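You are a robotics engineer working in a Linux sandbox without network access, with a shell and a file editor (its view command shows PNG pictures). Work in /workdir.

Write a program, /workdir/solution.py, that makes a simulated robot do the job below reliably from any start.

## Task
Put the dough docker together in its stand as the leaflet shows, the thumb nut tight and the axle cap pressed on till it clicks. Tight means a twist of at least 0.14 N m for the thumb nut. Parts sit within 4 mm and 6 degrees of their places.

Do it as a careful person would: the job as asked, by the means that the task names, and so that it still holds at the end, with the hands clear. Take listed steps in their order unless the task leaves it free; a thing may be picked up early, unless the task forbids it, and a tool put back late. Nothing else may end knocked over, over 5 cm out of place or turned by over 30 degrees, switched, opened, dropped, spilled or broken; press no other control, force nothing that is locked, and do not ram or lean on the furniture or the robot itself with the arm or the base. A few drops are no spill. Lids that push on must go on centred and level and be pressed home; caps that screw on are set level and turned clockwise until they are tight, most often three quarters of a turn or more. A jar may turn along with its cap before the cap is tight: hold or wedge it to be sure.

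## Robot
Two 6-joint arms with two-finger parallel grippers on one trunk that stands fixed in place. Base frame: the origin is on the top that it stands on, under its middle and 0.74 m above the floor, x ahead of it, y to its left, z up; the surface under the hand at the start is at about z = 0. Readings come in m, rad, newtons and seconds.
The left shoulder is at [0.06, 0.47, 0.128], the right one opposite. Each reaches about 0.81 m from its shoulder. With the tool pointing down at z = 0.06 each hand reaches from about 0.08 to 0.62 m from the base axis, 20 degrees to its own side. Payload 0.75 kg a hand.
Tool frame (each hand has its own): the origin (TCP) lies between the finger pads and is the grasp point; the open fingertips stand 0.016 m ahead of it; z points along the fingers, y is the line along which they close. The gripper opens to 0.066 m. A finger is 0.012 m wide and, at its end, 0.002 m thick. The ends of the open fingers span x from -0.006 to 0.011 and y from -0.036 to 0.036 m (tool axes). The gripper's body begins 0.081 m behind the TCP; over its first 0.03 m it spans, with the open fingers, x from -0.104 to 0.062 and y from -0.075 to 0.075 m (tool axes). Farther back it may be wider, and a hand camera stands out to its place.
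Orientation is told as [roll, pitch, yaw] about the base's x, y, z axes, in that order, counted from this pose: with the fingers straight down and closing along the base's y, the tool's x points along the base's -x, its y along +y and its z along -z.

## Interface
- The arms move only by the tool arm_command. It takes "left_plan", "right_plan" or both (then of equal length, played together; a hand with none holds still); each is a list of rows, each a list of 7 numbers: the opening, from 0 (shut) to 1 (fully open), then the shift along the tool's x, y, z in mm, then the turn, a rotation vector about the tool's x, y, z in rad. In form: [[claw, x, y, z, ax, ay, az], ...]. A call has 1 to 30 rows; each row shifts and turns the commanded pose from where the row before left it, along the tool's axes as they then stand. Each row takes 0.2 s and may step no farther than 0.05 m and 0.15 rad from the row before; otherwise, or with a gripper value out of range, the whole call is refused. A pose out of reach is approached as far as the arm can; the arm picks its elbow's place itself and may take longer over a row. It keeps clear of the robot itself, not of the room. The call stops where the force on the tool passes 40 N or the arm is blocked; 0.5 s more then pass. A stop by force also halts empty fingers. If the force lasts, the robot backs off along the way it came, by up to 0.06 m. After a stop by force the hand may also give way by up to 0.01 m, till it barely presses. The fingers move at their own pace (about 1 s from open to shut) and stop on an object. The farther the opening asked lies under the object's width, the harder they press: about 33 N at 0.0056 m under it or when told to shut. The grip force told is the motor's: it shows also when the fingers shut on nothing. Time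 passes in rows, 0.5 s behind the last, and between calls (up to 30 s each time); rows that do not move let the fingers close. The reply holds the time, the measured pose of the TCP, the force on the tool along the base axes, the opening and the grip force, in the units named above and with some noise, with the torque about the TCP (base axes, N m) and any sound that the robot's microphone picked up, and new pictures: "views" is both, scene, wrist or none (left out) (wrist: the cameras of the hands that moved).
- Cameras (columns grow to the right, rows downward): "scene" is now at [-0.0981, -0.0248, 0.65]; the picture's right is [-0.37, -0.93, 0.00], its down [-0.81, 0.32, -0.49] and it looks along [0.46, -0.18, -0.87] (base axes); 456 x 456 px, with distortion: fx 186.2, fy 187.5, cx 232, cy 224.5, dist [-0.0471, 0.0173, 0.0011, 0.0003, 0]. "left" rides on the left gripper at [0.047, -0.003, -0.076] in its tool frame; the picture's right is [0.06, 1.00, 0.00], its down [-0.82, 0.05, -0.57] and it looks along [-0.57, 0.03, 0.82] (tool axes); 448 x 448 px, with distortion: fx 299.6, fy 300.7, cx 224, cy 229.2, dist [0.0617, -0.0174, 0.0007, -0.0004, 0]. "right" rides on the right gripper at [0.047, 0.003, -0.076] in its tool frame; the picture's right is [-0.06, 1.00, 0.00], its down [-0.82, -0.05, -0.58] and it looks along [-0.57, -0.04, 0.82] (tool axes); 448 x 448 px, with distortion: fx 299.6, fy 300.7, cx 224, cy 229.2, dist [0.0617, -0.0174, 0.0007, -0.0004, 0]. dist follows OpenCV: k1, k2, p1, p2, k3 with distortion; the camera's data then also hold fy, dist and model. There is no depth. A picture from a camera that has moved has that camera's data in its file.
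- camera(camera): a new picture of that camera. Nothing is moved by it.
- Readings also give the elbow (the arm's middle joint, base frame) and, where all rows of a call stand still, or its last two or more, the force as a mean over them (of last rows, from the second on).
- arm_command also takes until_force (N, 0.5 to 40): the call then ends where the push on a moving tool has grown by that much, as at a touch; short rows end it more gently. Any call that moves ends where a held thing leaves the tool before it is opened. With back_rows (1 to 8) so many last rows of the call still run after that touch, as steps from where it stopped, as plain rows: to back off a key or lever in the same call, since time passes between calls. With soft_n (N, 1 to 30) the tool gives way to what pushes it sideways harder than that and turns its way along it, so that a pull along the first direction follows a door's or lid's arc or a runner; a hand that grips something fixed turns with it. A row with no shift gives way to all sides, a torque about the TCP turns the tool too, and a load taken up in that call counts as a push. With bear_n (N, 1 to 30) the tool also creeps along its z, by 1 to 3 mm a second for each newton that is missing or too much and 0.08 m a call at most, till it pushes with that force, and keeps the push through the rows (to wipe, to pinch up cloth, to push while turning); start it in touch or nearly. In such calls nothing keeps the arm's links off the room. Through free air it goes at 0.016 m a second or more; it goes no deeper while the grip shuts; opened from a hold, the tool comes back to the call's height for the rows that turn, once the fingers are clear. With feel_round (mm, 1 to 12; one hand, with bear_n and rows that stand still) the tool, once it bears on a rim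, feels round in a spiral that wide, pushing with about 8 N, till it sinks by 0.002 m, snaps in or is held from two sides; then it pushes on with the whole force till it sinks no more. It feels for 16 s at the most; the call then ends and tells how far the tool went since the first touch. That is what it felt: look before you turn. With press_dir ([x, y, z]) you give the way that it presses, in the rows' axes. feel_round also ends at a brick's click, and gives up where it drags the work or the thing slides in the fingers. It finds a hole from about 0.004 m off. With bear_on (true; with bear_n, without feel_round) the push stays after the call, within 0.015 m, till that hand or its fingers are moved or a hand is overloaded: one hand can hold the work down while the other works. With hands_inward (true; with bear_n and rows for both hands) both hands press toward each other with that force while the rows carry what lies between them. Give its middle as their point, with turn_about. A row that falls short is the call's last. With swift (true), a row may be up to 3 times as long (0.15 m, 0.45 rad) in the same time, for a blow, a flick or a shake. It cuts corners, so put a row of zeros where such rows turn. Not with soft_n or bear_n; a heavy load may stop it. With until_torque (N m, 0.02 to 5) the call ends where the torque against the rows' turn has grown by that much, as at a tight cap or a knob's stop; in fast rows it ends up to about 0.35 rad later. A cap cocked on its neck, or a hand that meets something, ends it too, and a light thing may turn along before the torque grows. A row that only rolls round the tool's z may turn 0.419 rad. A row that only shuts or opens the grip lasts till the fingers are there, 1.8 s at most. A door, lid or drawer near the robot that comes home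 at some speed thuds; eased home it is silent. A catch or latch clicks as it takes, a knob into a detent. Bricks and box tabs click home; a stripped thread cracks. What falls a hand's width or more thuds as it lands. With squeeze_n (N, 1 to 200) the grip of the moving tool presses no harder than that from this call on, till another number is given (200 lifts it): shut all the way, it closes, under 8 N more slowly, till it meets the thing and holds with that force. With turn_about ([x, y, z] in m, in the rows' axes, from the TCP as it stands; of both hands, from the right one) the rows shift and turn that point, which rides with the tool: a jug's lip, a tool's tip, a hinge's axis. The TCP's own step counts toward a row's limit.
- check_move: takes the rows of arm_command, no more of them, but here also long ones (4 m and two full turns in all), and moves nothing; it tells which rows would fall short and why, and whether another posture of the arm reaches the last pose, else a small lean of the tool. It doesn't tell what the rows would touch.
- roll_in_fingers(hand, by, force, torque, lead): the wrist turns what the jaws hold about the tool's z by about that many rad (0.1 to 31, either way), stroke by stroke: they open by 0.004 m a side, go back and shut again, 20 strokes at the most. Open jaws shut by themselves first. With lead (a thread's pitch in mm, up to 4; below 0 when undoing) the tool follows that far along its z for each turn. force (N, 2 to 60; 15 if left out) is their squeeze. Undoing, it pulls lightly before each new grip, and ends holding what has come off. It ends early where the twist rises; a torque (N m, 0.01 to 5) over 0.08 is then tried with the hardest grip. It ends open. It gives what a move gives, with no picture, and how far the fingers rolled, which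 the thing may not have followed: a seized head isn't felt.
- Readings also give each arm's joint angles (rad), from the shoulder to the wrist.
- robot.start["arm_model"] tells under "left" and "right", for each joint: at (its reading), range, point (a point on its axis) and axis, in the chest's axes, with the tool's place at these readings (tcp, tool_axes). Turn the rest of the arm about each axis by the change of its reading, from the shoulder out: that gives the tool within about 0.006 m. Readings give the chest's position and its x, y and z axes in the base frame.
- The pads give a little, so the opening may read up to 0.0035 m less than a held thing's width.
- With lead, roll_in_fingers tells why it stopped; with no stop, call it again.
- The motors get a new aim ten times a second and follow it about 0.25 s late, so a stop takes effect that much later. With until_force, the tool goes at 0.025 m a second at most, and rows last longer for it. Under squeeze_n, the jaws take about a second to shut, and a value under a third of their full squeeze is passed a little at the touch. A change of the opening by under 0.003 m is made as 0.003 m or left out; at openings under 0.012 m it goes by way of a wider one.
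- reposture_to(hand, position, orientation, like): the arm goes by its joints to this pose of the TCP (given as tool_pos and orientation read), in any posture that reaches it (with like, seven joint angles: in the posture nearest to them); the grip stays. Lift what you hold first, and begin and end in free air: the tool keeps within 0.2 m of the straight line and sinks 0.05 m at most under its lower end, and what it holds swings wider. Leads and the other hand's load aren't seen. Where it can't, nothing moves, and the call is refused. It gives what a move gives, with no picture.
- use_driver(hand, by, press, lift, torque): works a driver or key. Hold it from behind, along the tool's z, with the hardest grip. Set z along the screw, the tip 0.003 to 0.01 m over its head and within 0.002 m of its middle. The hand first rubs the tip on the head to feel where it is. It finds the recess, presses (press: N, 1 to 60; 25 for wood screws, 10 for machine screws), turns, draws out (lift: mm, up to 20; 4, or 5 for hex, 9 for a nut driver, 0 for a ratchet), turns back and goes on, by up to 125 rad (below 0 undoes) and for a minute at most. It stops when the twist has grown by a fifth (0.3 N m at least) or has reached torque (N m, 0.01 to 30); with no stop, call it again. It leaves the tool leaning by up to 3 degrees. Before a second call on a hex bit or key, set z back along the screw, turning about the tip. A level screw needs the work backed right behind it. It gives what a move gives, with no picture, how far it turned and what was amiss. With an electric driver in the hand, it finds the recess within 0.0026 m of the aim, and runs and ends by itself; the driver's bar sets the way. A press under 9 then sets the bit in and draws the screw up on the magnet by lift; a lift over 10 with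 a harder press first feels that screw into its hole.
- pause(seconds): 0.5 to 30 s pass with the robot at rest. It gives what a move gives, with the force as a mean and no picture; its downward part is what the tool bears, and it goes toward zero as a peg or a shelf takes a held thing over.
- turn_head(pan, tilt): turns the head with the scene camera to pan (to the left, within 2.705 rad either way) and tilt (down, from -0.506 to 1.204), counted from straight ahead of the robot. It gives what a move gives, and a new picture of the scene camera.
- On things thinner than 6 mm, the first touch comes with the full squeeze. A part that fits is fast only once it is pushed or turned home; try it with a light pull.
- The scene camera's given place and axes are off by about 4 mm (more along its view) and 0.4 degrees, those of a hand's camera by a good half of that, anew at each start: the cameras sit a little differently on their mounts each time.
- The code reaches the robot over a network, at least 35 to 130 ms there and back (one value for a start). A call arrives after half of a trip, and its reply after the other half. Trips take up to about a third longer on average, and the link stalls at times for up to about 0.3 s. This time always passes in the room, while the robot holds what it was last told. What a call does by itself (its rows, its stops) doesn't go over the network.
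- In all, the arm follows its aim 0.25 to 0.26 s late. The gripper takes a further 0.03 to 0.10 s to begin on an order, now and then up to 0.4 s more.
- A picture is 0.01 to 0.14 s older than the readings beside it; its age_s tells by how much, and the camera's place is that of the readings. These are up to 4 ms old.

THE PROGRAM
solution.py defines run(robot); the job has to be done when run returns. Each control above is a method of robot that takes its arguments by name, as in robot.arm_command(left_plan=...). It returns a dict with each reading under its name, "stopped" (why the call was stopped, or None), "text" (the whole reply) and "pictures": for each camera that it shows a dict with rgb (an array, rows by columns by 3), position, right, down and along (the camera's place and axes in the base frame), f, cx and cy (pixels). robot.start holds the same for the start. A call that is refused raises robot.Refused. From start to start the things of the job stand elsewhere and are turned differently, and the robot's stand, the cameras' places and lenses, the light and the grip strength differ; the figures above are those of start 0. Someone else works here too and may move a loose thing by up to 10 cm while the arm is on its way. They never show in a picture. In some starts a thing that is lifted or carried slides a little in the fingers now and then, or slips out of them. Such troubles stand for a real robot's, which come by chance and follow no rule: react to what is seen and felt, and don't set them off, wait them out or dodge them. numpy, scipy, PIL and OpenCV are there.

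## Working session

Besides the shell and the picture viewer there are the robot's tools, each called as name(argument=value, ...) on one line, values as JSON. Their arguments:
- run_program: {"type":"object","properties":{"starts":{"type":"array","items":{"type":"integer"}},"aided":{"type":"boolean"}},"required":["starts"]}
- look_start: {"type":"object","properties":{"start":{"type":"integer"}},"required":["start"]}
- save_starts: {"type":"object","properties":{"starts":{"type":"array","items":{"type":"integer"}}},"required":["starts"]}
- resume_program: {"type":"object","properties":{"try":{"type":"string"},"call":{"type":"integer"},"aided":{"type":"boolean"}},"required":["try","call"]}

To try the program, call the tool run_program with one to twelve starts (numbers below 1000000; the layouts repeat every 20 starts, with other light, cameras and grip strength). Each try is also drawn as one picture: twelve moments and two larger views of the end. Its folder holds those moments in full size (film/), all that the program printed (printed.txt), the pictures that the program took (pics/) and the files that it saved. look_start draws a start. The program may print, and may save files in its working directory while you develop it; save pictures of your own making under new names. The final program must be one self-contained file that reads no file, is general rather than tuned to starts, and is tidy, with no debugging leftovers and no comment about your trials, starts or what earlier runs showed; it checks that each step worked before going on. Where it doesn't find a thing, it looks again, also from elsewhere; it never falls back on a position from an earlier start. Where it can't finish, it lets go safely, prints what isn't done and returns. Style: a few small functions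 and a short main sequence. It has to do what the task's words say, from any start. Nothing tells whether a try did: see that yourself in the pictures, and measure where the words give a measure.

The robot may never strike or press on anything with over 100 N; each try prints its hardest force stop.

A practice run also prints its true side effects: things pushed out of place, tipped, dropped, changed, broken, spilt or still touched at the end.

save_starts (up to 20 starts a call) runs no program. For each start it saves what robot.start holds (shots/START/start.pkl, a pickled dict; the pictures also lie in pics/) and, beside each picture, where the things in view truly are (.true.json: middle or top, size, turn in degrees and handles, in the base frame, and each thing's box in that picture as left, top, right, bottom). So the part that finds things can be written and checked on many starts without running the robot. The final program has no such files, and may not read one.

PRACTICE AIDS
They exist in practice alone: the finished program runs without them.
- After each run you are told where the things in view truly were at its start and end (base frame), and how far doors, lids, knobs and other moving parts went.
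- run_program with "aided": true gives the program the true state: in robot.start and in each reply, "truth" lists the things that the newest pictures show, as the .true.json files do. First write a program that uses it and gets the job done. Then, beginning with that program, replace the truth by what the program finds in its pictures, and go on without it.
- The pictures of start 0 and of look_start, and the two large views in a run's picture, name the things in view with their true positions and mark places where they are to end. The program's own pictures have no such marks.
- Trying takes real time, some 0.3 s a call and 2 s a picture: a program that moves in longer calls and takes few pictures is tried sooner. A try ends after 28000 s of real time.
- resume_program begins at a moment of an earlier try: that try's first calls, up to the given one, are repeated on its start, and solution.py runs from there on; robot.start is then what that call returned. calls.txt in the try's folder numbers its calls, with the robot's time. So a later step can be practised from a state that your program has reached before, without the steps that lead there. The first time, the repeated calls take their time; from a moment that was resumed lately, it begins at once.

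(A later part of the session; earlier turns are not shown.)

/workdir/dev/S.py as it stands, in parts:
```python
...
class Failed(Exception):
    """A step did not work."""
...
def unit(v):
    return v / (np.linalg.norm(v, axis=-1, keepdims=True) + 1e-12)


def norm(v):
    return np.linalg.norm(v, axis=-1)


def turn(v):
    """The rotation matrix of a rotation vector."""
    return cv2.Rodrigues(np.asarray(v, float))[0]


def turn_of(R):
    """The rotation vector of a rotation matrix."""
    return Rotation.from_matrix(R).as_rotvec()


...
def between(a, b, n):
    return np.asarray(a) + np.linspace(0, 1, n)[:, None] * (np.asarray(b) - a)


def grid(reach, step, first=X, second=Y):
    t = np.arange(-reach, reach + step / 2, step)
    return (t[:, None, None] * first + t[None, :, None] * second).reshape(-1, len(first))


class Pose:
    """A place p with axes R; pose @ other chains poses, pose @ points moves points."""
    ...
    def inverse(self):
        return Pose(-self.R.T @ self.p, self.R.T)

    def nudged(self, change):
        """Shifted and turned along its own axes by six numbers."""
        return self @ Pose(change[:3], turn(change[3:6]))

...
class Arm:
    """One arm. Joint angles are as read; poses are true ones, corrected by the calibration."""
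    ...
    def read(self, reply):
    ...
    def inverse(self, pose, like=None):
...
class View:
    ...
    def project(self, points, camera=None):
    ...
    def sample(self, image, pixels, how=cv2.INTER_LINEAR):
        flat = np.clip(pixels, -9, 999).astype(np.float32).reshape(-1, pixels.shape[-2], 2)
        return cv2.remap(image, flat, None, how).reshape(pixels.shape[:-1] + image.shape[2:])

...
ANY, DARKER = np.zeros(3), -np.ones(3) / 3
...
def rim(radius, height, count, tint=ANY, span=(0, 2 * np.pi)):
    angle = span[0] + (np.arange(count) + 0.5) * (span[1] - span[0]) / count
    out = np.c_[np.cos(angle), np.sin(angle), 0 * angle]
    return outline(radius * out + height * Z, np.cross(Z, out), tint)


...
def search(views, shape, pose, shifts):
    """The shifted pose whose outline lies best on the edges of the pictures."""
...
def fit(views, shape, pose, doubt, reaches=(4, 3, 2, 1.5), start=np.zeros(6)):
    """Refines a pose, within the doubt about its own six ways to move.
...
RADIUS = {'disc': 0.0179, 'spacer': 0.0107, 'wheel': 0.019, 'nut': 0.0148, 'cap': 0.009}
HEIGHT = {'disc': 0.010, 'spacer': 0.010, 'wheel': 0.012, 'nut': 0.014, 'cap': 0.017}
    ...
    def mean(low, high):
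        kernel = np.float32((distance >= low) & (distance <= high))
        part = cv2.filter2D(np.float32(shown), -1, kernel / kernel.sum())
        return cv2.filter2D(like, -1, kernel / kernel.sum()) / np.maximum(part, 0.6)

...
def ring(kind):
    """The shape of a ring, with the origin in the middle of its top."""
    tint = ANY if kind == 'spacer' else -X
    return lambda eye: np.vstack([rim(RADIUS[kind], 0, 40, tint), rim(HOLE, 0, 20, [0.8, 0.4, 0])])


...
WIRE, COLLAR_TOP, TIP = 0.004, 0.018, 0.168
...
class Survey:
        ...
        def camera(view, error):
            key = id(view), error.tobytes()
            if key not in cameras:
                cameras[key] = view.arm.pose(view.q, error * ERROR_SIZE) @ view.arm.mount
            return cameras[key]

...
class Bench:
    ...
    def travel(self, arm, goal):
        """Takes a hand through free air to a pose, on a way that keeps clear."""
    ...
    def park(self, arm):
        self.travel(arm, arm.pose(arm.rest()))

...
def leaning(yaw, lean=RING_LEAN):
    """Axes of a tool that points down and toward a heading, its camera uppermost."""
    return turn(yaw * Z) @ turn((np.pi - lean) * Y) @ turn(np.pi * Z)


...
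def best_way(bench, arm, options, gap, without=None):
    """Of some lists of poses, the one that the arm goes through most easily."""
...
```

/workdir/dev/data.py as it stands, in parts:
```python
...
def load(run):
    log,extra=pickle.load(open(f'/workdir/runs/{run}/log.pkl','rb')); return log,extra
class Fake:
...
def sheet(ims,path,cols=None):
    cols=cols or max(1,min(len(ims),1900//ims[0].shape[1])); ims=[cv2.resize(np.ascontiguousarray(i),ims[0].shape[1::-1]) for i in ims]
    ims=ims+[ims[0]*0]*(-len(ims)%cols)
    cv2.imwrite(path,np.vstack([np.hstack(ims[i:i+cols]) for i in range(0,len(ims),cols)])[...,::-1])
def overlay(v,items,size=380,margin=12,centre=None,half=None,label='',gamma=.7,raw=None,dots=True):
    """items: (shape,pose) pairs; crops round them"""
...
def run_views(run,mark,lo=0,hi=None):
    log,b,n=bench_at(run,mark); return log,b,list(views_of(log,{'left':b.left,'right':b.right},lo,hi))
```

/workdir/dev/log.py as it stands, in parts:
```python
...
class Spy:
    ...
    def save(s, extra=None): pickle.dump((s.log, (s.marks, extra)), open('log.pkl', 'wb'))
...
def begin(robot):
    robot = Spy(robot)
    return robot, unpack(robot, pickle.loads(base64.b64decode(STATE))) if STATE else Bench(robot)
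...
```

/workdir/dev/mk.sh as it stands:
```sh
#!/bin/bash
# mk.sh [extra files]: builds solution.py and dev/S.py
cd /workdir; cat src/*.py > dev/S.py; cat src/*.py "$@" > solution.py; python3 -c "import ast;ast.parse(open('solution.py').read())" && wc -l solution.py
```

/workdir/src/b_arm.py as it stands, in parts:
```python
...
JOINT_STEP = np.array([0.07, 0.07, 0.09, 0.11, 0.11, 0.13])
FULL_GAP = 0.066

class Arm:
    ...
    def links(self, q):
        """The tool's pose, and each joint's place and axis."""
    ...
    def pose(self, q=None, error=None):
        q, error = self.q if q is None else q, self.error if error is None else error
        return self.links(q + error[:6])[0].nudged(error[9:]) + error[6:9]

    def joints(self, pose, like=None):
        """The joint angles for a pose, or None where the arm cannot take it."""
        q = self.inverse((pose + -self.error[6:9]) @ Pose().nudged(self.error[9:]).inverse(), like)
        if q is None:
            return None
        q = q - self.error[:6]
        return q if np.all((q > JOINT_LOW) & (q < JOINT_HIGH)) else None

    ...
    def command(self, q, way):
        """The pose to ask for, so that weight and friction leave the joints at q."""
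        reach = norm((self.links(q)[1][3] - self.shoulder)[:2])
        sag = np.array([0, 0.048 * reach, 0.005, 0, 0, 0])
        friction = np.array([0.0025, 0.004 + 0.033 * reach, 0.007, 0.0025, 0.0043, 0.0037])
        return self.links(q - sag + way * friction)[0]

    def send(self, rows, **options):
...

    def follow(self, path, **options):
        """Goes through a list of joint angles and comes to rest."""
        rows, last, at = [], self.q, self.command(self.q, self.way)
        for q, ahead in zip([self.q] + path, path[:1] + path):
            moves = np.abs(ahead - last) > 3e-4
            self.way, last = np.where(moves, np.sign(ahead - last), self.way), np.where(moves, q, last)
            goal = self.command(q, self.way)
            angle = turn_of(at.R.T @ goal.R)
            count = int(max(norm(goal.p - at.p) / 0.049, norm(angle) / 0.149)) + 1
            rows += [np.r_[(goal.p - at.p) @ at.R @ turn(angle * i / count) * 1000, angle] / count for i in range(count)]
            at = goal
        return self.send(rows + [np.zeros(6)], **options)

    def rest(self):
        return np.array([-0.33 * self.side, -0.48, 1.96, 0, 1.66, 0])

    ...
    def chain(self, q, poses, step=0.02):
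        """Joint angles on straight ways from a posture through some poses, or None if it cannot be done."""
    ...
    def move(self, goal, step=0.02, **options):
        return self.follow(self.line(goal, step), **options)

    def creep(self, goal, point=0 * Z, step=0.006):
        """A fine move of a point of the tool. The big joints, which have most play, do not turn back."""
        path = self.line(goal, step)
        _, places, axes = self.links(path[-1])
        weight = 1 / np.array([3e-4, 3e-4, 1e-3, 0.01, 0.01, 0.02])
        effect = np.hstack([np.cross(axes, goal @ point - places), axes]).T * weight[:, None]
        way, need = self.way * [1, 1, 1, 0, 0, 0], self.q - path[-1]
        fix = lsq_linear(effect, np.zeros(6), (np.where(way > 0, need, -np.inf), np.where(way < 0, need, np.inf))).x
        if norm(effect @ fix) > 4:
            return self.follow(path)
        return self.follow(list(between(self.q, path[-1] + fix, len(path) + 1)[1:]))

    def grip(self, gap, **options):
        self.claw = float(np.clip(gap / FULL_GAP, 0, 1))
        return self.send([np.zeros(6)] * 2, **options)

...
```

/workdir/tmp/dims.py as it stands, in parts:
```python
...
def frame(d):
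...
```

View /workdir/tmp/a.png

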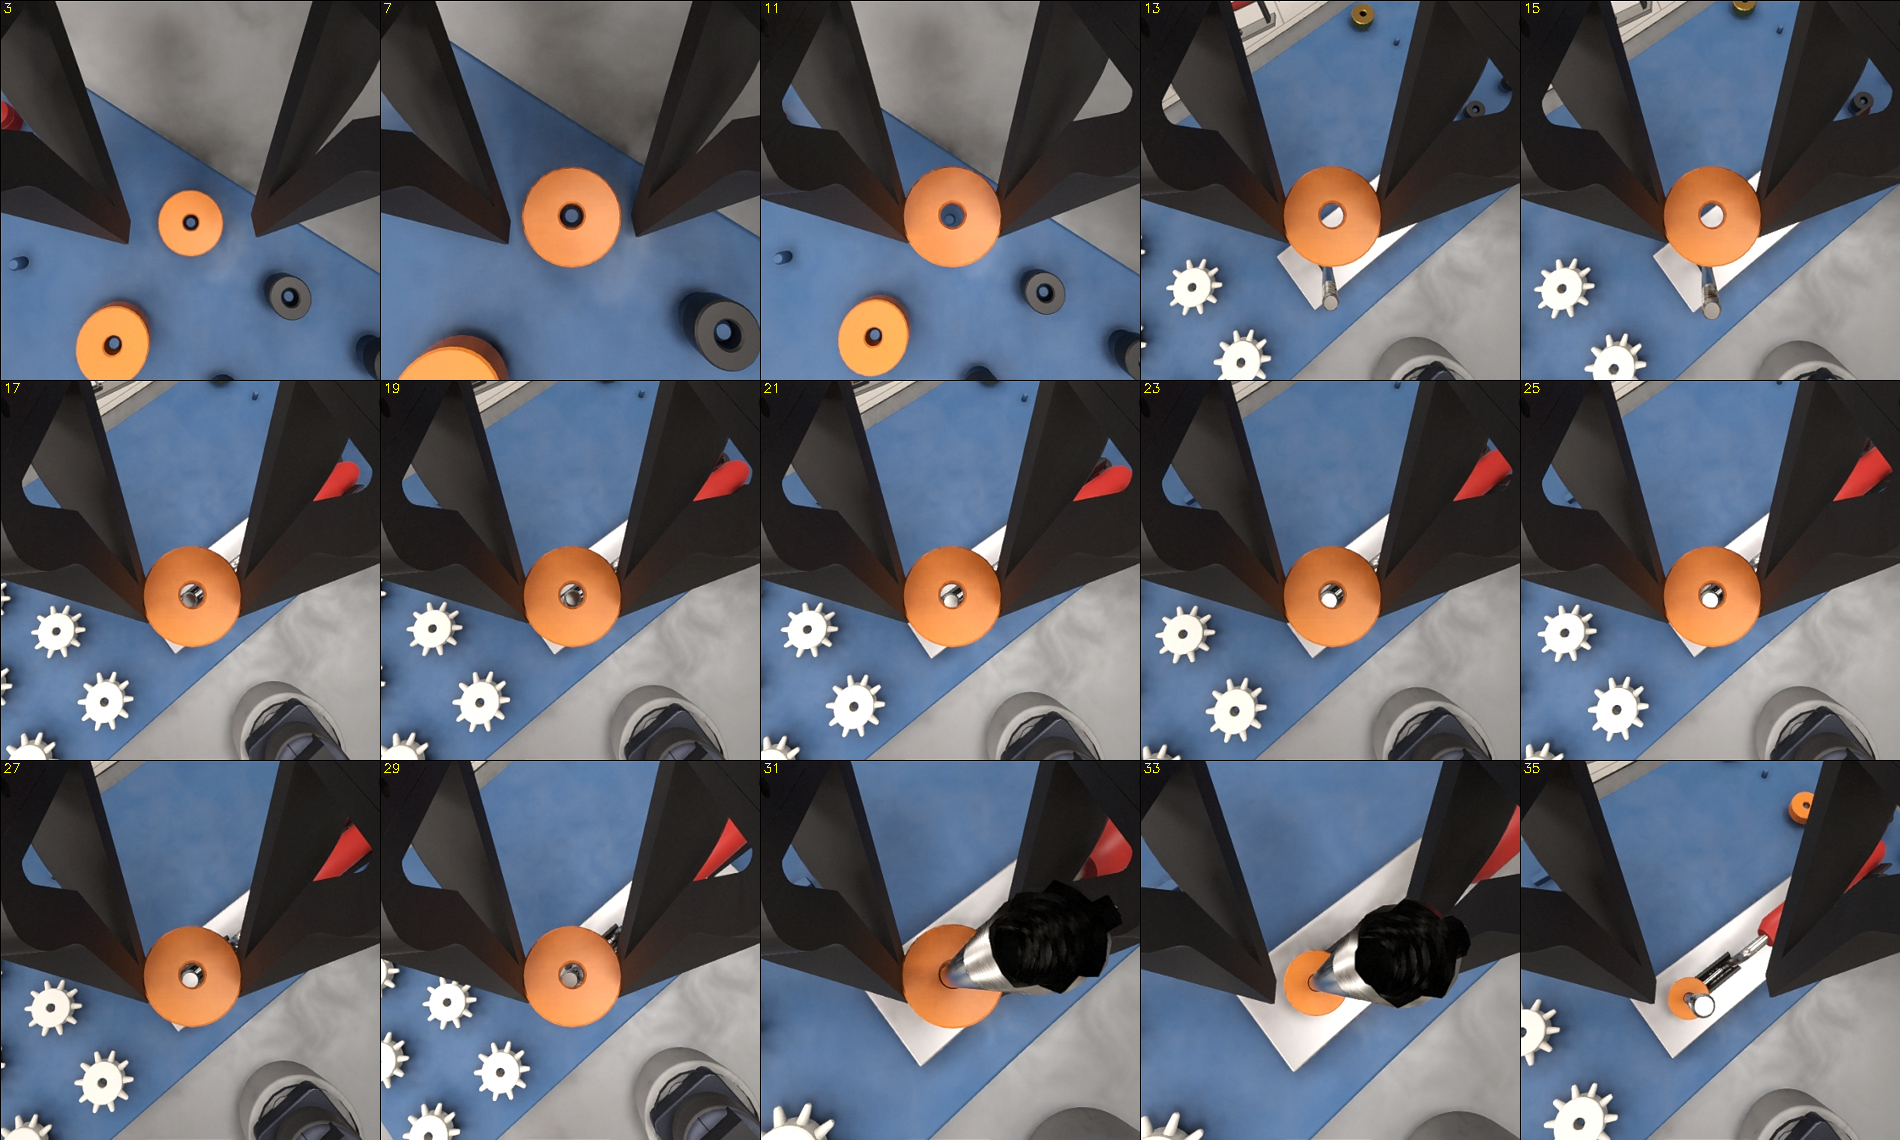

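```bash
cd /workdir && python3 - <<'EOF'
import sys; sys.path.insert(0,'dev')
from data import *
log,b,V=run_views('013_start1','ring3')
V={v.i:v for v in V}; tip=b.frame@(TIP*Z)
ims=[]
for i in (13,15,17,19,21,23,25,35, 50,52,54,56,58,60,62,72, 87,89,91,93,95,97,99,109):
    v=V[i]; ims.append(overlay(v,[(lambda e:rim(.004,0,8),Pose(tip))],size=236,centre=v.project(tip),half=26,label=i,gamma=.85))
sheet(ims,'tmp/a.png',8)
ims=[overlay(V[i],[],size=380,centre=np.array([224,224.]),half=200,label=i,gamma=.85) for i in (40,44,48,52,64,77,81,85,89,103)]
sheet(ims,'tmp/b.png',5)
EOF
```

```text
(no output)
```

View /workdir/tmp/a.png

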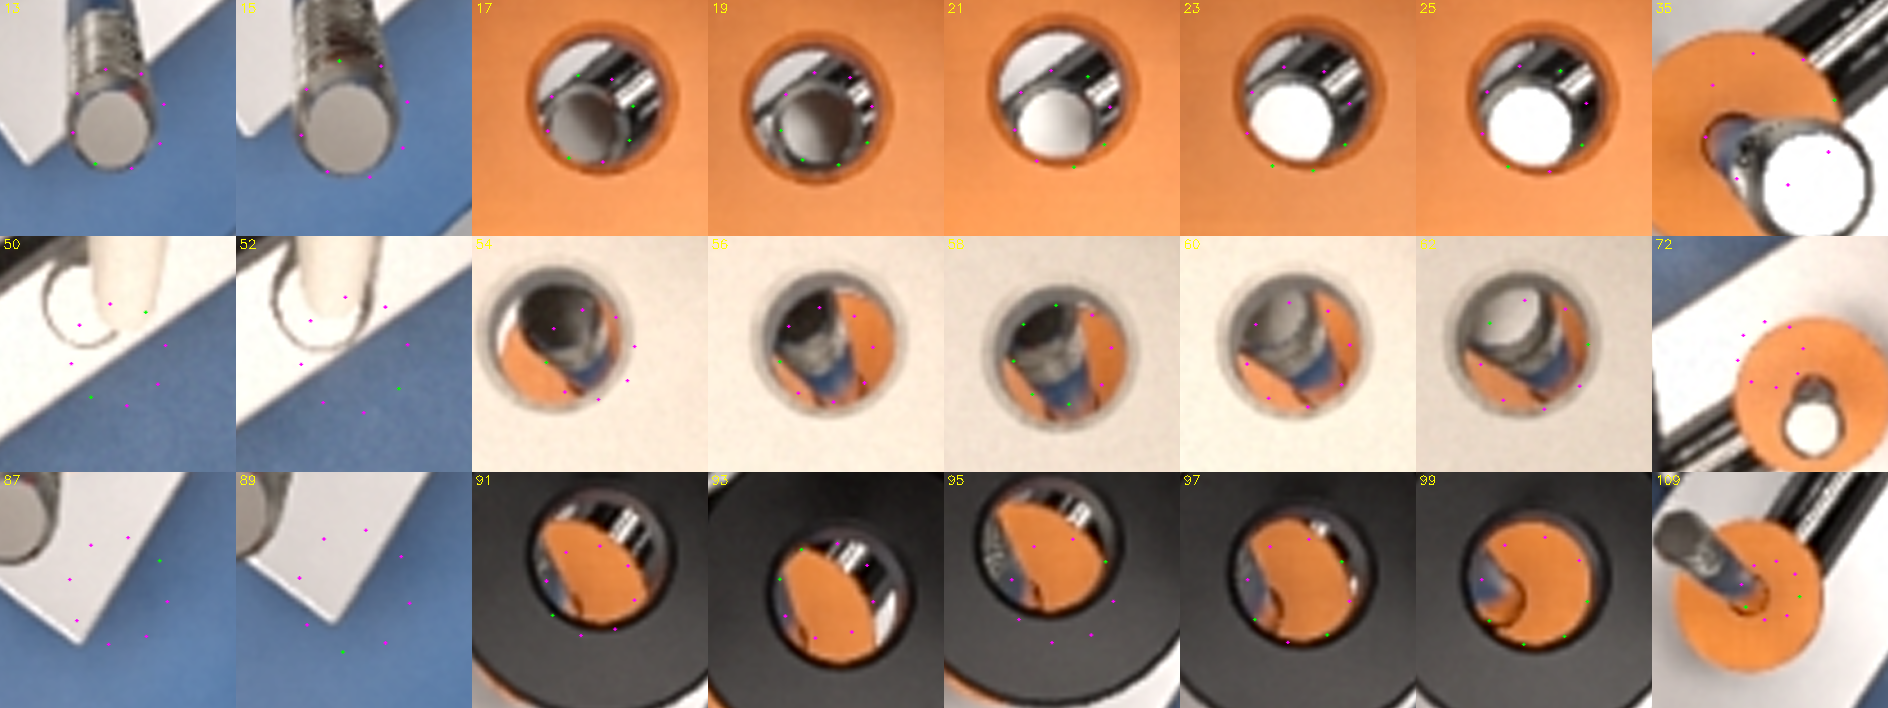

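View /workdir/tmp/b.png

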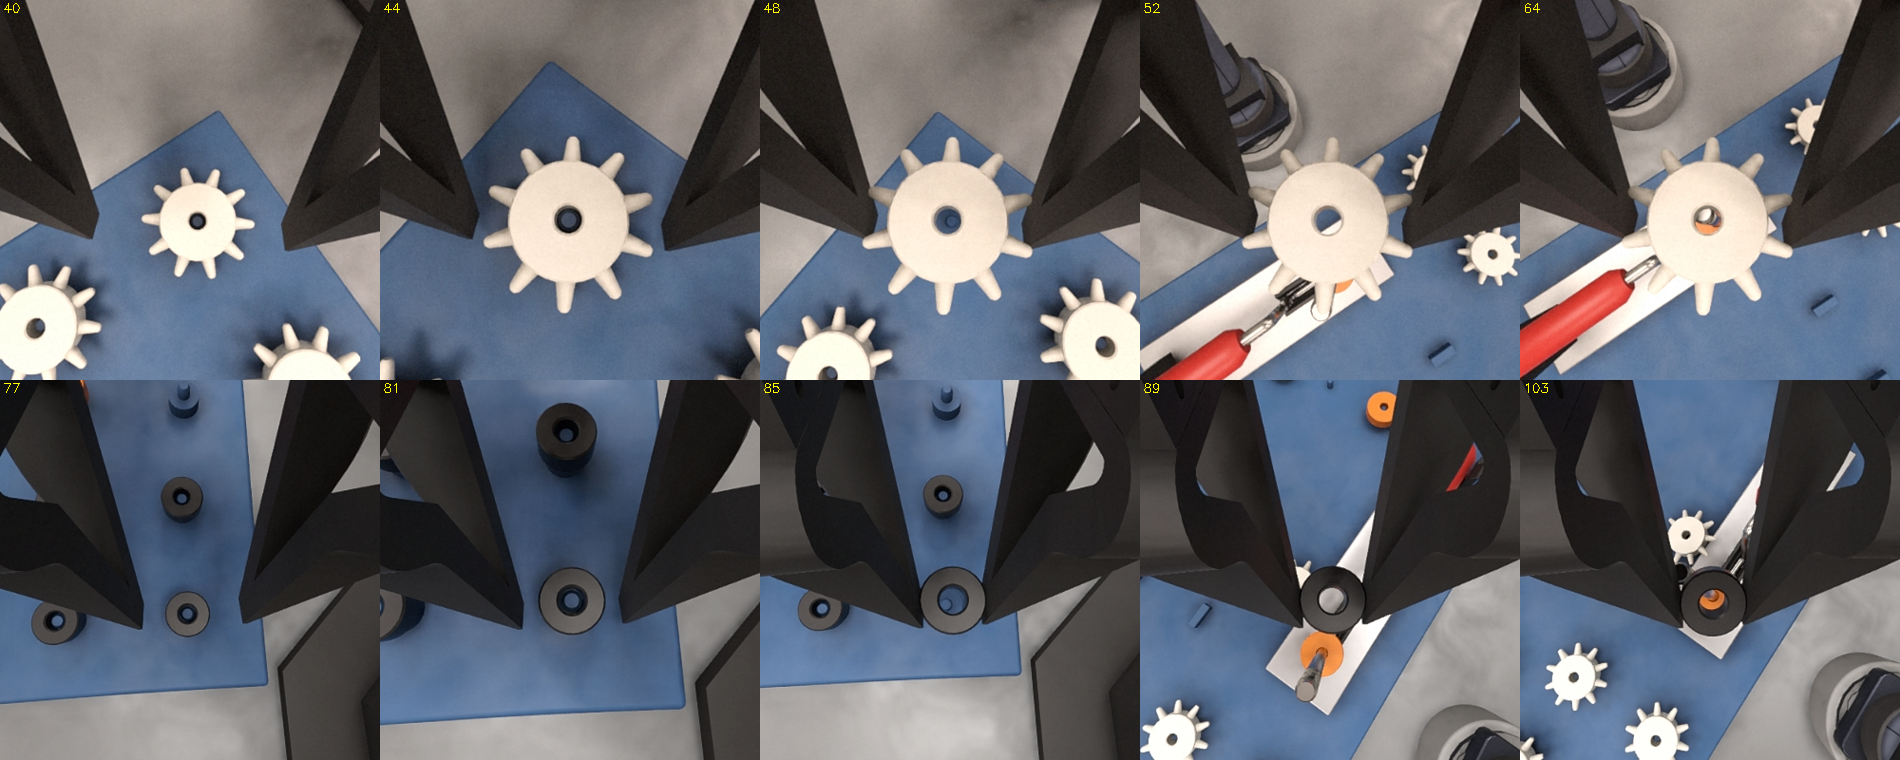

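```bash
cd /workdir && python3 - <<'EOF'
import sys; sys.path.insert(0,'dev')
from data import *
log,b,V=run_views('013_start1','ring3')
V={v.i:v for v in V}
ims=[]
for kind,ids in (('disc',(7,11,13,15)),('wheel',(44,48,50,52)),('spacer',(81,85,87,89))):
    for i in ids:
        v=V[i]; c=v.tool@(np.array([.003,0,.01])+HEIGHT[kind]/2*np.array([.435,0,-.9]))
        ims.append(overlay(v,[],size=300,centre=v.project(c),half=42,label=i,gamma=.6))
sheet(ims,'tmp/a.png',6)
# radial profiles
for kind,i in (('disc',7),('disc',11),('wheel',44),('wheel',48),('spacer',81),('spacer',85)):
    v=V[i]; c=v.tool@(np.array([.003,0,.01])+HEIGHT[kind]/2*np.array([.435,0,-.9]))
    sh=lambda e: rim(RADIUS[kind],0,40,ANY)
    p=search([v],ring(kind),Pose(c),grid(.003,.0003)); p,s,n=fit([v],ring(kind),p,[.002,.002,.0001,0,0,0],(3,2,1.5))
    print(kind,i,'dist',norm(p.p-v.camera.p).round(4),'z',p.p[2].round(4),s,n)
    rs=np.r_[np.arange(3.6,6.1,.2),np.arange(-1.2,1.3,.3)+RADIUS[kind]*1000]
    print(' '.join('%.1f:%d'%(r,np.median(v.sample(np.float32(v.raw),v.project(p@rim(r/1000,0,60)[:,:3]))[:,0])) for r in rs))
EOF
```

```text
disc 7 dist 0.0934 z 0.0301 0.8 48
3.6:23 3.8:30 4.0:47 4.2:74 4.4:117 4.6:156 4.8:185 5.0:204 5.2:226 5.4:242 5.6:245 5.8:245 6.0:245 16.7:237 17.0:238 17.3:230 17.6:195 17.9:149 18.2:97 18.5:69 18.8:59 19.1:57
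disc 11 dist 0.0934 z 0.0834 0.8260869565217391 38
3.6:48 3.8:59 4.0:80 4.2:104 4.4:129 4.6:157 4.8:179 5.0:201 5.2:218 5.4:245 5.6:252 5.8:252 6.0:251 16.7:202 17.0:201 17.3:199 17.6:191 17.9:161 18.2:105 18.5:85 18.8:70 19.1:60
wheel 44 dist 0.0902 z 0.0321 0.4666666666666667 28
3.6:16 3.8:25 4.0:54 4.2:90 4.4:139 4.6:186 4.8:205 5.0:214 5.2:228 5.4:241 5.6:246 5.8:247 6.0:247 17.8:241 18.1:240 18.4:226 18.7:201 19.0:155 19.3:98 19.6:75 19.9:70 20.2:67
wheel 48 dist 0.0902 z 0.0867 0.55 33
3.6:61 3.8:71 4.0:93 4.2:115 4.4:152 4.6:185 4.8:209 5.0:221 5.2:233 5.4:247 5.6:252 5.8:253 6.0:253 17.8:248 18.1:246 18.4:235 18.7:215 19.0:171 19.3:117 19.6:98 19.9:89 20.2:84
spacer 81 dist 0.0934 z 0.0305 0.6166666666666667 37
3.6:14 3.8:15 4.0:14 4.2:13 4.4:14 4.6:19 4.8:26 5.0:36 5.2:57 5.4:64 5.6:67 5.8:72 6.0:75 9.5:72 9.8:69 10.1:61 10.4:38 10.7:40 11.0:33 11.3:40 11.6:47 11.9:50
spacer 85 dist 0.0934 z 0.0849 0.5434782608695652 25
3.6:40 3.8:37 4.0:32 4.2:30 4.4:29 4.6:28 4.8:30 5.0:28 5.2:47 5.4:62 5.6:71 5.8:76 6.0:75 9.5:69 9.8:68 10.1:67 10.4:46 10.7:42 11.0:37 11.3:48 11.6:56 11.9:55
```

View /workdir/tmp/a.png

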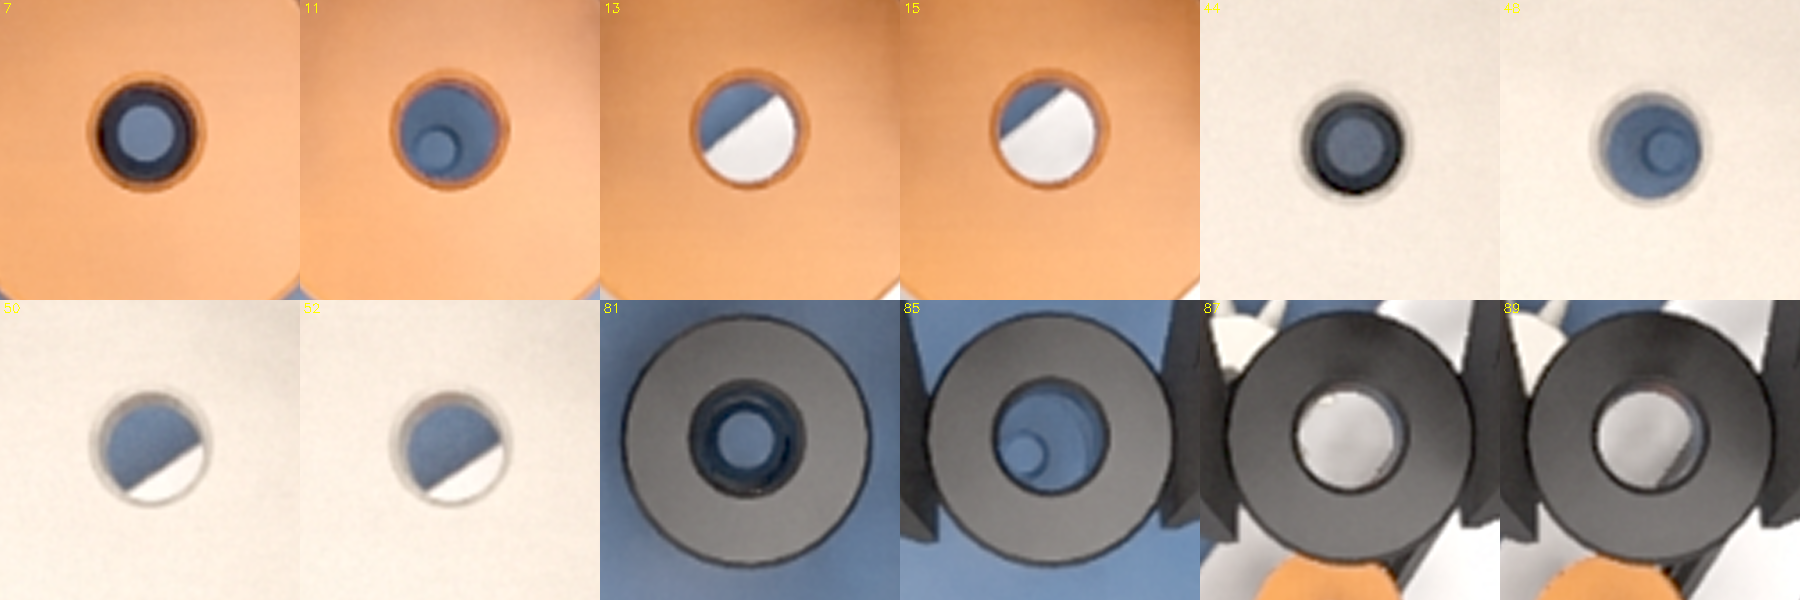

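```bash
cd /workdir && cat > tmp/lag.py <<'EOF'
import sys; sys.path.insert(0,'/workdir/dev')
from data import *
def track(logs,hand):
    a=Arm(Fake(logs[0]),hand); cmd=None; out=[]
    for j,log in enumerate(logs):
      for i,(n,k,r) in enumerate(log):
        if i==0 and j: continue
        if cmd is None: cmd=Pose(a.told.p,a.told.R); qc=a.q.copy()
        if hand+'_plan' in k:
            seq=[qc]
            for row in k[hand+'_plan']:
                cmd=cmd.nudged(np.r_[np.array(row[1:4])/1000,row[4:]]); qc=a.inverse(cmd,qc); seq.append(qc)
            q0=a.q.copy(); a.read(r)
            if r['stopped']: return out
            out.append((j,i,q0,a.q.copy(),np.array(seq),r))
    return out
if __name__=='__main__':
    l1,_=load('012_start1'); l2,_=load('013_start1')
    for hand,rng in (('right',(14,27)),('left',(51,63))):
      for j,i,q0,q1,seq,r in track([l1[:77],l2],hand):
        if j==1 and rng[0]<=i<=rng[1]:
            print(i,len(seq)-1,'dcmd',((seq[-1]-seq[0])*1e3).round(1),'dq',((q1-q0)*1e3).round(1),'lag',((q1-seq[-1])*1e3).round(1))
EOF
python3 tmp/lag.py
```

```text
14 4 dcmd [  1.9   0.6  66.7   9.7 -58.6 -30.1] dq [  0.2   6.6  47.7   6.7 -42.7 -22.4] lag [ -1.5  -1.3 -10.7 -14.7  13.5   5.7]
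15 1 dcmd [0. 0. 0. 0. 0. 0.] dq [ 0.2 -0.4  1.6 -0.  -1.6  0.7] lag [ -1.3  -1.7  -9.  -14.7  11.9   6.4]
16 6 dcmd [  76.8   20.  -100.1  -14.8   27.8  103.4] dq [ 81.1  17.4 -83.  -14.7  17.  101.4] lag [  3.   -4.3   8.  -14.5   1.1   4.4]
17 1 dcmd [0. 0. 0. 0. 0. 0.] dq [-0.  -1.   1.2 -0.3 -2.2 -0.1] lag [  3.   -5.3   9.3 -14.8  -1.1   4.4]
18 5 dcmd [  0.3  16.4  -0.3  -4.4   5.6 -27.6] dq [ -0.2  19.7  -6.4   0.5   4.2 -24.6] lag [ 2.4 -2.   3.2 -9.9 -2.5  7.4]
19 1 dcmd [0. 0. 0. 0. 0. 0.] dq [-0.1  1.5 -2.4  0.2  2.8  0.2] lag [ 2.3 -0.5  0.8 -9.7  0.3  7.6]
20 5 dcmd [  0.1  10.2  -0.   -5.4  13.  -15.1] dq [  0.5   7.2  -1.1  -8.4   9.3 -18.5] lag [  2.7  -3.5  -0.3 -12.6  -3.4   4.1]
21 1 dcmd [0. 0. 0. 0. 0. 0.] dq [-0.   0.8 -0.8  0.1  1.1 -0. ] lag [  2.6  -2.7  -1.1 -12.5  -2.3   4.1]
22 5 dcmd [ -8.8 -63.3  78.2  19.4 -72.9  20.6] dq [ -4.3 -23.6  69.8  12.4 -64.8  15.7] lag [  7.1  37.1  -9.4 -19.5   5.7  -0.8]
23 1 dcmd [0. 0. 0. 0. 0. 0.] dq [-0.1 -0.3  0.2  0.   0.2 -0. ] lag [  7.   36.7  -9.3 -19.5   5.9  -0.8]
24 4 dcmd [  0.2  -1.2  17.7   5.2 -21.1 -21.2] dq [ -0.9  -6.5  18.1   4.5 -20.5  -9. ] lag [  5.9  31.5  -8.9 -20.2   6.5  11.4]
25 1 dcmd [0. 0. 0. 0. 0. 0.] dq [ 0.1 -0.5  0.7  0.  -0.3  0. ] lag [  6.1  31.   -8.2 -20.2   6.2  11.5]
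26 6 dcmd [  0.4   0.2  35.    5.3 -37.2 -11.8] dq [ -3.8 -11.5  23.4  18.5 -29.5 -18.5] lag [  1.9  19.3 -19.8  -7.   13.9   4.8]
27 1 dcmd [0. 0. 0. 0. 0. 0.] dq [ 0.1 -0.5  0.7  0.  -0.3  0. ] lag [  2.   18.8 -19.1  -7.   13.7   4.8]
51 4 dcmd [  6.6  16.2  38.3   8.  -45.2 -19.3] dq [  4.1  17.1  20.8   0.8 -36.5 -18.2] lag [-7.4 -3.1  6.3  6.6  4.  -3.1]
52 1 dcmd [0. 0. 0. 0. 0. 0.] dq [-0.3  1.2 -0.6  1.1  1.3 -0.8] lag [-7.7 -1.9  5.7  7.7  5.4 -3.9]
53 6 dcmd [  66.7   68.6 -157.4  -25.7   52.8  103.2] dq [  60.8   73.5 -148.9  -17.8   47.    92.5] lag [-13.5   3.   14.2  15.6  -0.5 -14.6]
54 1 dcmd [0. 0. 0. 0. 0. 0.] dq [ 0.5 -0.2 -0.1 -0.7 -0.8  0.7] lag [-13.    2.8  14.1  14.9  -1.3 -13.9]
55 5 dcmd [  3.4  13.7  -0.   -0.1  12.5 -27.8] dq [  4.3  12.9  -2.9  -0.9  17.1 -15.2] lag [-12.1   2.   11.2  14.1   3.4  -1.3]
56 1 dcmd [0. 0. 0. 0. 0. 0.] dq [-0.1  0.6 -1.3  0.2  1.  -0.8] lag [-12.2   2.7  10.   14.3   4.4  -2.1]
57 5 dcmd [ -0.2  11.6  -0.2  -3.    3.1 -14. ] dq [  1.4  12.6  -2.7  -1.1   2.7 -17.2] lag [-10.6   3.7   7.4  16.1   4.   -5.3]
58 1 dcmd [0. 0. 0. 0. 0. 0.] dq [ 0.2  0.4 -0.6 -0.1  0.1  0.3] lag [-10.4   4.    6.9  16.1   4.1  -5. ]
59 4 dcmd [ -4.8 -66.   82.   10.9 -84.8  22.5] dq [ -1.4 -30.2  71.1   7.9 -77.7  17.6] lag [-7.  39.8 -4.1 13.1 11.1 -9.8]
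60 1 dcmd [0. 0. 0. 0. 0. 0.] dq [ 0.  -0.3  0.5  0.  -0.1 -0. ] lag [-7.  39.5 -3.6 13.1 11.  -9.9]
61 5 dcmd [ -0.2   0.1  21.7   5.2 -23.6 -21.6] dq [ -0.2  -1.   17.3   0.6 -20.9  -8.7] lag [-7.  38.3 -8.   8.5 13.6  3.1]
62 1 dcmd [0. 0. 0. 0. 0. 0.] dq [ 0.  -0.3  0.5  0.  -0.1 -0. ] lag [-7.  38.  -7.5  8.5 13.5  3. ]
63 6 dcmd [ -0.3   0.4  40.6  12.1 -42.3 -17.2] dq [ -2.5 -20.2  37.   20.9 -44.6 -21.1] lag [ -9.1  17.3 -11.   17.3  11.2  -0.9]
```

```bash
cd /workdir && python3 - <<'EOF'
p='src/b_arm.py'; s=open(p).read()
old=s[s.index("    def creep(self"):s.index("    def grip(self")]
new='''    def creep(self, goal, point, way):
        """A fine move of a point of the tool to where the goal has it, in which no joint turns back."""
        end = self.joints(goal, self.q)
        if end is None:
            raise Failed(f'the {self.name} arm cannot reach that far')
        _, places, axes = self.links(end)
        effect = np.hstack([np.cross(axes, goal @ point - places), axes]).T / np.array([[3e-4, 3e-4, 1e-3, 0.01, 0.01, 0.02]]).T
        step = way * lsq_linear(effect * way, effect @ (end - self.q), (0, np.inf)).x
        return self.follow(list(between(self.q, self.q + step, int(norm(step) / 0.02) + 2)[1:]), way, 2)

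    def ease(self, goal, point, onward):
        """Comes to a pose with each joint taking up its play on the way that it will have to go on."""
        path = self.chain(self.q, [goal + -onward, goal], 1)
        if path is None:
            raise Failed(f'the {self.name} arm cannot reach that far')
        way = np.where(path[-1] < path[-2], -1, 1)
        run_up = path[-1] - path[-2] + way * RUN_UP
        self.move(self.pose(path[-1] - 1.4 * run_up), 0.012)
        for share in (0.8, 0.4, 0.15, 0):
            self.creep(self.pose(path[-1] - share * run_up), point, way)

'''
s=s.replace(old,new)
old=s[s.index("    def follow(self"):s.index("    def rest(self")]
new='''    def follow(self, path, way=None, rest=1, **options):
        """Goes through a list of joint angles and comes to rest."""
        rows, last, at = [], self.q, self.command(self.q, self.way)
        for q, ahead in zip([self.q] + path, path[:1] + path):
            moves = np.abs(ahead - last) > 1e-3
            self.way, last = np.where(moves, np.sign(ahead - last), self.way) if way is None else way, np.where(moves, q, last)
            goal = self.command(q, self.way)
            angle = turn_of(at.R.T @ goal.R)
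            count = int(max(norm(goal.p - at.p) / 0.049, norm(angle) / 0.149)) + 1
            rows += [np.r_[(goal.p - at.p) @ at.R @ turn(angle * i / count) * 1000, angle] / count for i in range(count)]
            at = goal
        return self.send(rows + [np.zeros(6)] * rest, **options)

'''
s=s.replace(old,new).replace("FULL_GAP = 0.066","RUN_UP = np.array([0.008, 0.006, 0.008, 0.014, 0.014, 0.014])\nFULL_GAP = 0.066")
open(p,'w').write(s)
EOF
cat > dev/e8.py <<'EOF'
def run(robot):
    robot, bench = begin(robot)
    rng = np.random.default_rng(1); hold = np.array([.003, 0, .01])
    for a in bench.arms: bench.park(a)
    for a in bench.arms:
        E = []
        for k in range(14):
            tip = np.array([(.17, -.005, .21), (.22, -.055, .21)][k % 2]) + rng.normal(size=3) * .003
            opts = [[Pose(tip + h * Z, leaning(y)) @ Pose(-hold) for h in (.02, -.06)] for y in np.arange(10) * np.pi / 5 + rng.uniform(0, .6)]
            g = best_way(bench, a, opts, .04)[0] + -.02 * Z
            bench.travel(a, g + .01 * Z + .04 * unit(g.R[:, 2] * [1, 1, 0]))
            a.ease(g, hold, -.008 * Z)
            e = [(a.pose() @ hold - tip) * 1000]; tilt = np.degrees(norm(turn_of(a.pose().R @ g.R.T)[:2]))
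            for d in (.002, .004, .009):
                a.creep(g + -d * Z, hold, a.way); e.append((a.pose() @ hold - tip + d * Z) * 1000)
            e = np.array(e); E.append(np.r_[norm(e[:, :2]), e[:, 2], tilt])
        E = np.array(E); print(a.name, 'rms', np.sqrt((E ** 2).mean(0)).round(2), 'max', np.abs(E).max(0).round(2), 'mean', E.mean(0).round(2))
        bench.park(a)
    robot.save()
EOF
dev/mk.sh dev/log.py dev/e8.py
```

```text
1060 solution.py
```

run_program(starts=[1,2], aided=true)

```text
start 1: the program ran to its end; ended at 426 s after 256 calls; force stops 0; side effects: none; picture: runs/014_start1/film.png
truly, at the start (base frame, m): docker frame middle [0.319, -0.054, 0.024], turned -90.0 degrees; end disc middle [0.26, -0.25, 0.025], turned -90.0 degrees; pin wheel middle [0.145, 0.212, 0.026], turned -90.0 degrees; spacer middle [0.135, -0.255, 0.025], turned -90.0 degrees; pin wheel middle [0.145, 0.122, 0.026], turned -90.0 degrees; spacer middle [0.135, -0.318, 0.025], turned -90.0 degrees; pin wheel middle [0.235, 0.212, 0.026], turned -90.0 degrees; spacer middle [0.195, -0.255, 0.025], turned -90.0 degrees; pin wheel middle [0.235, 0.122, 0.026], turned -90.0 degrees; spacer middle [0.195, -0.318, 0.025], turned -90.0 degrees; pin wheel middle [0.315, 0.167, 0.026], turned -90.0 degrees; end disc middle [0.26, -0.322, 0.025], turned -90.0 degrees; thumb nut middle [0.383, -0.234, 0.019], turned 124.0 degrees; axle cap middle [0.391, -0.313, 0.021], turned 108.0 degrees; docker stand middle [0.17, -0.08, 0.064], turned -90.0 degrees; dough docker leaflet middle [0.54, -0.05, 0.133], turned -91.0 degrees
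truly, at the end (base frame, m): docker frame middle [0.319, -0.054, 0.024], turned -90.0 degrees; end disc middle [0.26, -0.25, 0.025], turned -90.0 degrees; pin wheel middle [0.145, 0.212, 0.026], turned -90.0 degrees; spacer middle [0.135, -0.255, 0.025], turned -90.0 degrees; pin wheel middle [0.145, 0.122, 0.026], turned -90.0 degrees; spacer middle [0.135, -0.318, 0.025], turned -90.0 degrees; pin wheel middle [0.235, 0.212, 0.026], turned -90.0 degrees; spacer middle [0.195, -0.255, 0.025], turned -90.0 degrees; pin wheel middle [0.235, 0.122, 0.026], turned -90.0 degrees; spacer middle [0.195, -0.318, 0.025], turned -90.0 degrees; pin wheel middle [0.315, 0.167, 0.026], turned -90.0 degrees; end disc middle [0.26, -0.322, 0.025], turned -90.0 degrees; thumb nut middle [0.383, -0.234, 0.019], turned 124.0 degrees; axle cap middle [0.391, -0.313, 0.021], turned 108.0 degrees; docker stand middle [0.17, -0.08, 0.064], turned -90.0 degrees; docker drying board middle [0.255, -0.05, 0.014], turned -90.0 degrees
left rms [0.92 0.82 0.87 0.71 1.21 1.19 1.65 1.78 0.21] max [1.64 1.58 2.45 1.23 2.38 2.79 3.58 3.22 0.33] mean [ 0.81  0.7   0.64  0.64 -0.25  0.29  0.04  0.82  0.2 ]
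right rms [0.84 1.13 1.1  1.01 1.15 1.59 1.01 1.95 0.26] max [1.71 2.05 2.   1.65 2.13 3.46 1.9  4.3  0.4 ] mean [ 0.77  1.03  1.01  0.89 -0.05 -0.94 -0.71 -0.48  0.24]

start 2: the program ran to its end; ended at 408 s after 256 calls; force stops 0; side effects: none; picture: runs/014_start2/film.png
truly, at the start (base frame, m): docker frame middle [0.319, -0.054, 0.024], turned -90.0 degrees; end disc middle [0.26, -0.25, 0.025], turned -90.0 degrees; pin wheel middle [0.145, 0.212, 0.026], turned -90.0 degrees; spacer middle [0.135, -0.255, 0.025], turned -90.0 degrees; pin wheel middle [0.145, 0.122, 0.026], turned -90.0 degrees; spacer middle [0.135, -0.318, 0.025], turned -90.0 degrees; pin wheel middle [0.235, 0.212, 0.026], turned -90.0 degrees; spacer middle [0.195, -0.255, 0.025], turned -90.0 degrees; pin wheel middle [0.235, 0.122, 0.026], turned -90.0 degrees; spacer middle [0.195, -0.318, 0.025], turned -90.0 degrees; pin wheel middle [0.315, 0.167, 0.026], turned -90.0 degrees; end disc middle [0.26, -0.322, 0.025], turned -90.0 degrees; thumb nut middle [0.323, -0.2, 0.019], turned 69.0 degrees; axle cap middle [0.401, -0.296, 0.021], turned -129.0 degrees; docker stand middle [0.17, -0.08, 0.064], turned -90.0 degrees; docker drying board middle [0.255, -0.05, 0.014], turned -90.0 degrees
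truly, at the end (base frame, m): docker frame middle [0.319, -0.054, 0.024], turned -90.0 degrees; end disc middle [0.26, -0.25, 0.025], turned -90.0 degrees; pin wheel middle [0.145, 0.212, 0.026], turned -90.0 degrees; spacer middle [0.135, -0.255, 0.025], turned -90.0 degrees; pin wheel middle [0.145, 0.122, 0.026], turned -90.0 degrees; spacer middle [0.135, -0.318, 0.025], turned -90.0 degrees; pin wheel middle [0.235, 0.212, 0.026], turned -90.0 degrees; spacer middle [0.195, -0.255, 0.025], turned -90.0 degrees; pin wheel middle [0.235, 0.122, 0.026], turned -90.0 degrees; spacer middle [0.195, -0.318, 0.025], turned -90.0 degrees; pin wheel middle [0.315, 0.167, 0.026], turned -90.0 degrees; end disc middle [0.26, -0.322, 0.025], turned -90.0 degrees; thumb nut middle [0.323, -0.2, 0.019], turned 69.0 degrees; axle cap middle [0.401, -0.296, 0.021], turned -129.0 degrees; docker stand middle [0.17, -0.08, 0.064], turned -90.0 degrees; docker drying board middle [0.255, -0.05, 0.014], turned -90.0 degrees
left rms [0.71 0.75 0.56 0.76 1.27 0.85 1.16 2.1  0.25] max [1.14 1.36 0.97 1.34 3.07 2.09 2.26 5.25 0.38] mean [ 0.68  0.66  0.51  0.66 -0.23 -0.04  0.72  0.97  0.23]
right rms [0.72 0.84 0.87 0.88 1.   0.82 1.22 1.15 0.26] max [1.92 1.88 1.7  1.48 2.24 1.84 2.55 2.15 0.53] mean [ 0.57  0.72  0.76  0.81 -0.39 -0.12 -0.22 -0.02  0.22]
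```

```bash
cd /workdir && cat > tmp/lag2.py <<'EOF'
import sys; sys.path.insert(0,'/workdir/tmp')
from lag import *
l,_=load('014_start1')
T=track([l],'right')
for j,i,q0,q1,seq,r in T[2:29]:
    print(i,len(seq)-1,'dcmd',((seq[-1]-seq[0])*1e3).round(1),'dq',((q1-q0)*1e3).round(1),'lag',((q1-seq[-1])*1e3).round(1))
EOF
python3 tmp/lag2.py | sed 's/  */ /g'
```

```text
131 6 dcmd [-103.2 5.8 -13.5 25.8 70.2 -65.1] dq [-98.6 13. -24.2 28.6 59.6 -65.7] lag [ 7.8 0.2 2.8 -15.4 -7. 4.1]
132 6 dcmd [ 9.2 -51.5 45.4 -15. -28.9 -8.2] dq [ 1.6 -11.3 33. -6.5 -18.6 -6.8] lag [ 0.1 40.4 -9.6 -6.8 3.3 5.4]
133 5 dcmd [ 6.2 -4.6 14.4 -9.4 -18. -11.8] dq [ 7.6 -10. 20.9 -12.8 -19. -7.3] lag [ 1.5 35. -3.1 -10.3 2.3 9.9]
134 4 dcmd [ 0.7 -0. 8.1 -0.3 -14.4 -8.8] dq [ 2.4 -0.8 1.8 -5.4 -8. -10.1] lag [ 3.2 34.2 -9.3 -15.4 8.7 8.5]
135 4 dcmd [ 0.8 0.1 10.4 0. -11.4 -1.2] dq [ 0.4 -0. 3.4 -0.3 -8.2 -1.1] lag [ 2.8 34.1 -16.3 -15.7 11.8 8.6]
136 4 dcmd [ 0.5 0.1 13.5 0. -8.9 -3. ] dq [ 0.8 -1.6 23.8 0.1 -16.2 -7.1] lag [ 3.1 32.4 -6. -15.6 4.5 4.6]
137 4 dcmd [-0. -0.5 -0. -1.1 -2.5 0. ] dq [ 0.3 -0.7 0.7 -0. -0.2 0.3] lag [ 3.4 32.2 -5.3 -14.6 6.8 4.9]
138 5 dcmd [ 0.2 0. 15.5 -1.7 -16.9 -4.1] dq [ -0.2 0.1 7.5 -0.3 -15.7 -1.6] lag [ 3.1 32.3 -13.3 -13.1 8.1 7.3]
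139 4 dcmd [ -56.3 -134.7 148.9 -11.1 -100.9 216.3] dq [ -54.5 -134.7 157. -6.8 -103.3 207.7] lag [ 4.9 32.3 -5.2 -8.8 5.7 -1.3]
140 6 dcmd [-77.3 -43. 23.4 -15.8 60.3 -73.9] dq [-80. -40.4 19. -14.4 55.8 -71.9] lag [ 2.1 34.9 -9.6 -7.4 1.2 0.7]
141 5 dcmd [ -1.7 36.2 23.4 13.7 -35. -10.3] dq [ 0.2 -1. 24.5 8.4 -30.4 -4.9] lag [ 4. -2.2 -8.5 -12.6 5.8 6.1]
142 5 dcmd [ -5.4 4.3 12.3 6.1 -11.1 -15.3] dq [ -1.9 4. 11.7 1.3 -10.5 -8.4] lag [ 7.5 -2.5 -9. -17.4 6.4 12.9]
143 5 dcmd [ -5.5 2.1 8.8 8.6 -9.9 -13.2] dq [ -8.5 0.7 10.3 9.5 -10.9 -17. ] lag [ 4.5 -3.9 -7.5 -16.5 5.3 9.2]
144 4 dcmd [ 0.1 2.8 3.9 5.2 -4.2 -3.2] dq [-2.1 2.8 6.9 8.3 -3.9 -8.8] lag [ 2.3 -3.9 -4.6 -13.4 5.6 3.6]
145 4 dcmd [ 0. 1. 3.8 2. -5.5 -1.3] dq [ 0.9 5. -0.9 -1.6 -2.6 2.8] lag [ 3.2 0. -9.2 -17.1 8.6 7.8]
146 4 dcmd [ 0. 0. 4.9 1.6 -2.3 -8.4] dq [ -0.3 -0.5 12.6 3.2 -14.7 -6.9] lag [ 2.8 -0.5 -1.5 -15.4 -3.8 9.3]
147 4 dcmd [ 0.1 -0. 10.1 0.2 -5.4 -7.8] dq [-0.4 1.3 2.8 1.1 2.9 -9.5] lag [ 2.4 0.9 -8.9 -14.5 4.5 7.7]
148 6 dcmd [ 247.6 108.7 -249.1 -49.6 -4.9 308.7] dq [ 246.4 107.6 -234.2 -51.2 -9.4 302.1] lag [ 1.1 -0.2 6. -16.1 0. 1. ]
149 7 dcmd [-103.1 -81.9 85.6 -1.2 45.6 -76.5] dq [-94. -50.9 80.4 -0.4 35.6 -70.2] lag [ 10.3 30.8 0.9 -15.3 -9.9 7.4]
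150 5 dcmd [ 6.4 -0.1 13.2 15. -31.9 -13.1] dq [ -0.3 -2.9 12.7 18.3 -21.4 -17.5] lag [ 3.6 28. 0.4 -12.1 0.6 2.9]
151 5 dcmd [ 4. -0.1 15.8 0. -18.4 -7.1] dq [ 3.4 -0. 9. -1.3 -13.4 -0.4] lag [ 3.1 28. -6.3 -13.4 5.6 9.6]
152 5 dcmd [ 3.3 -0.3 13. 3.2 -12.3 -12.1] dq [ 4.1 -0.5 14.7 0.3 -14.6 -8.4] lag [ 3.9 27.9 -4.6 -16.3 3.2 13.4]
153 4 dcmd [ 0.3 -0.7 3.5 5.2 -3.4 -7.5] dq [ 2.4 -0.9 6.6 9.4 -7. -14.3] lag [ 6. 27.7 -1.5 -12.1 -0.3 6.5]
154 7 dcmd [ 0. -20.8 40.3 0.1 -46. -0.2] dq [ 0.4 -8.2 29.5 -0.5 -35.6 -0.2] lag [ 6.4 40.2 -12.3 -12.6 10. 6.5]
155 5 dcmd [ -0. -13. 17.5 0.1 -17.3 -0. ] dq [ -1. -18.2 26.3 -2.1 -28.9 -0.1] lag [ 5.4 35. -3.5 -14.7 -1.5 6.5]
156 4 dcmd [ 0.1 -0. 13.3 1.5 -10.6 -0. ] dq [-0.4 -1.6 10.9 0.3 -9.8 1.1] lag [ 4.8 33.5 -5.9 -15.9 -0.8 7.7]
157 4 dcmd [-61.5 -1.1 -83.9 8.3 159.1 -80.3] dq [-54.5 0.7 -74.7 4. 152.6 -72.6] lag [ 11.8 35.2 3.3 -20.2 -7.2 15.4]
```

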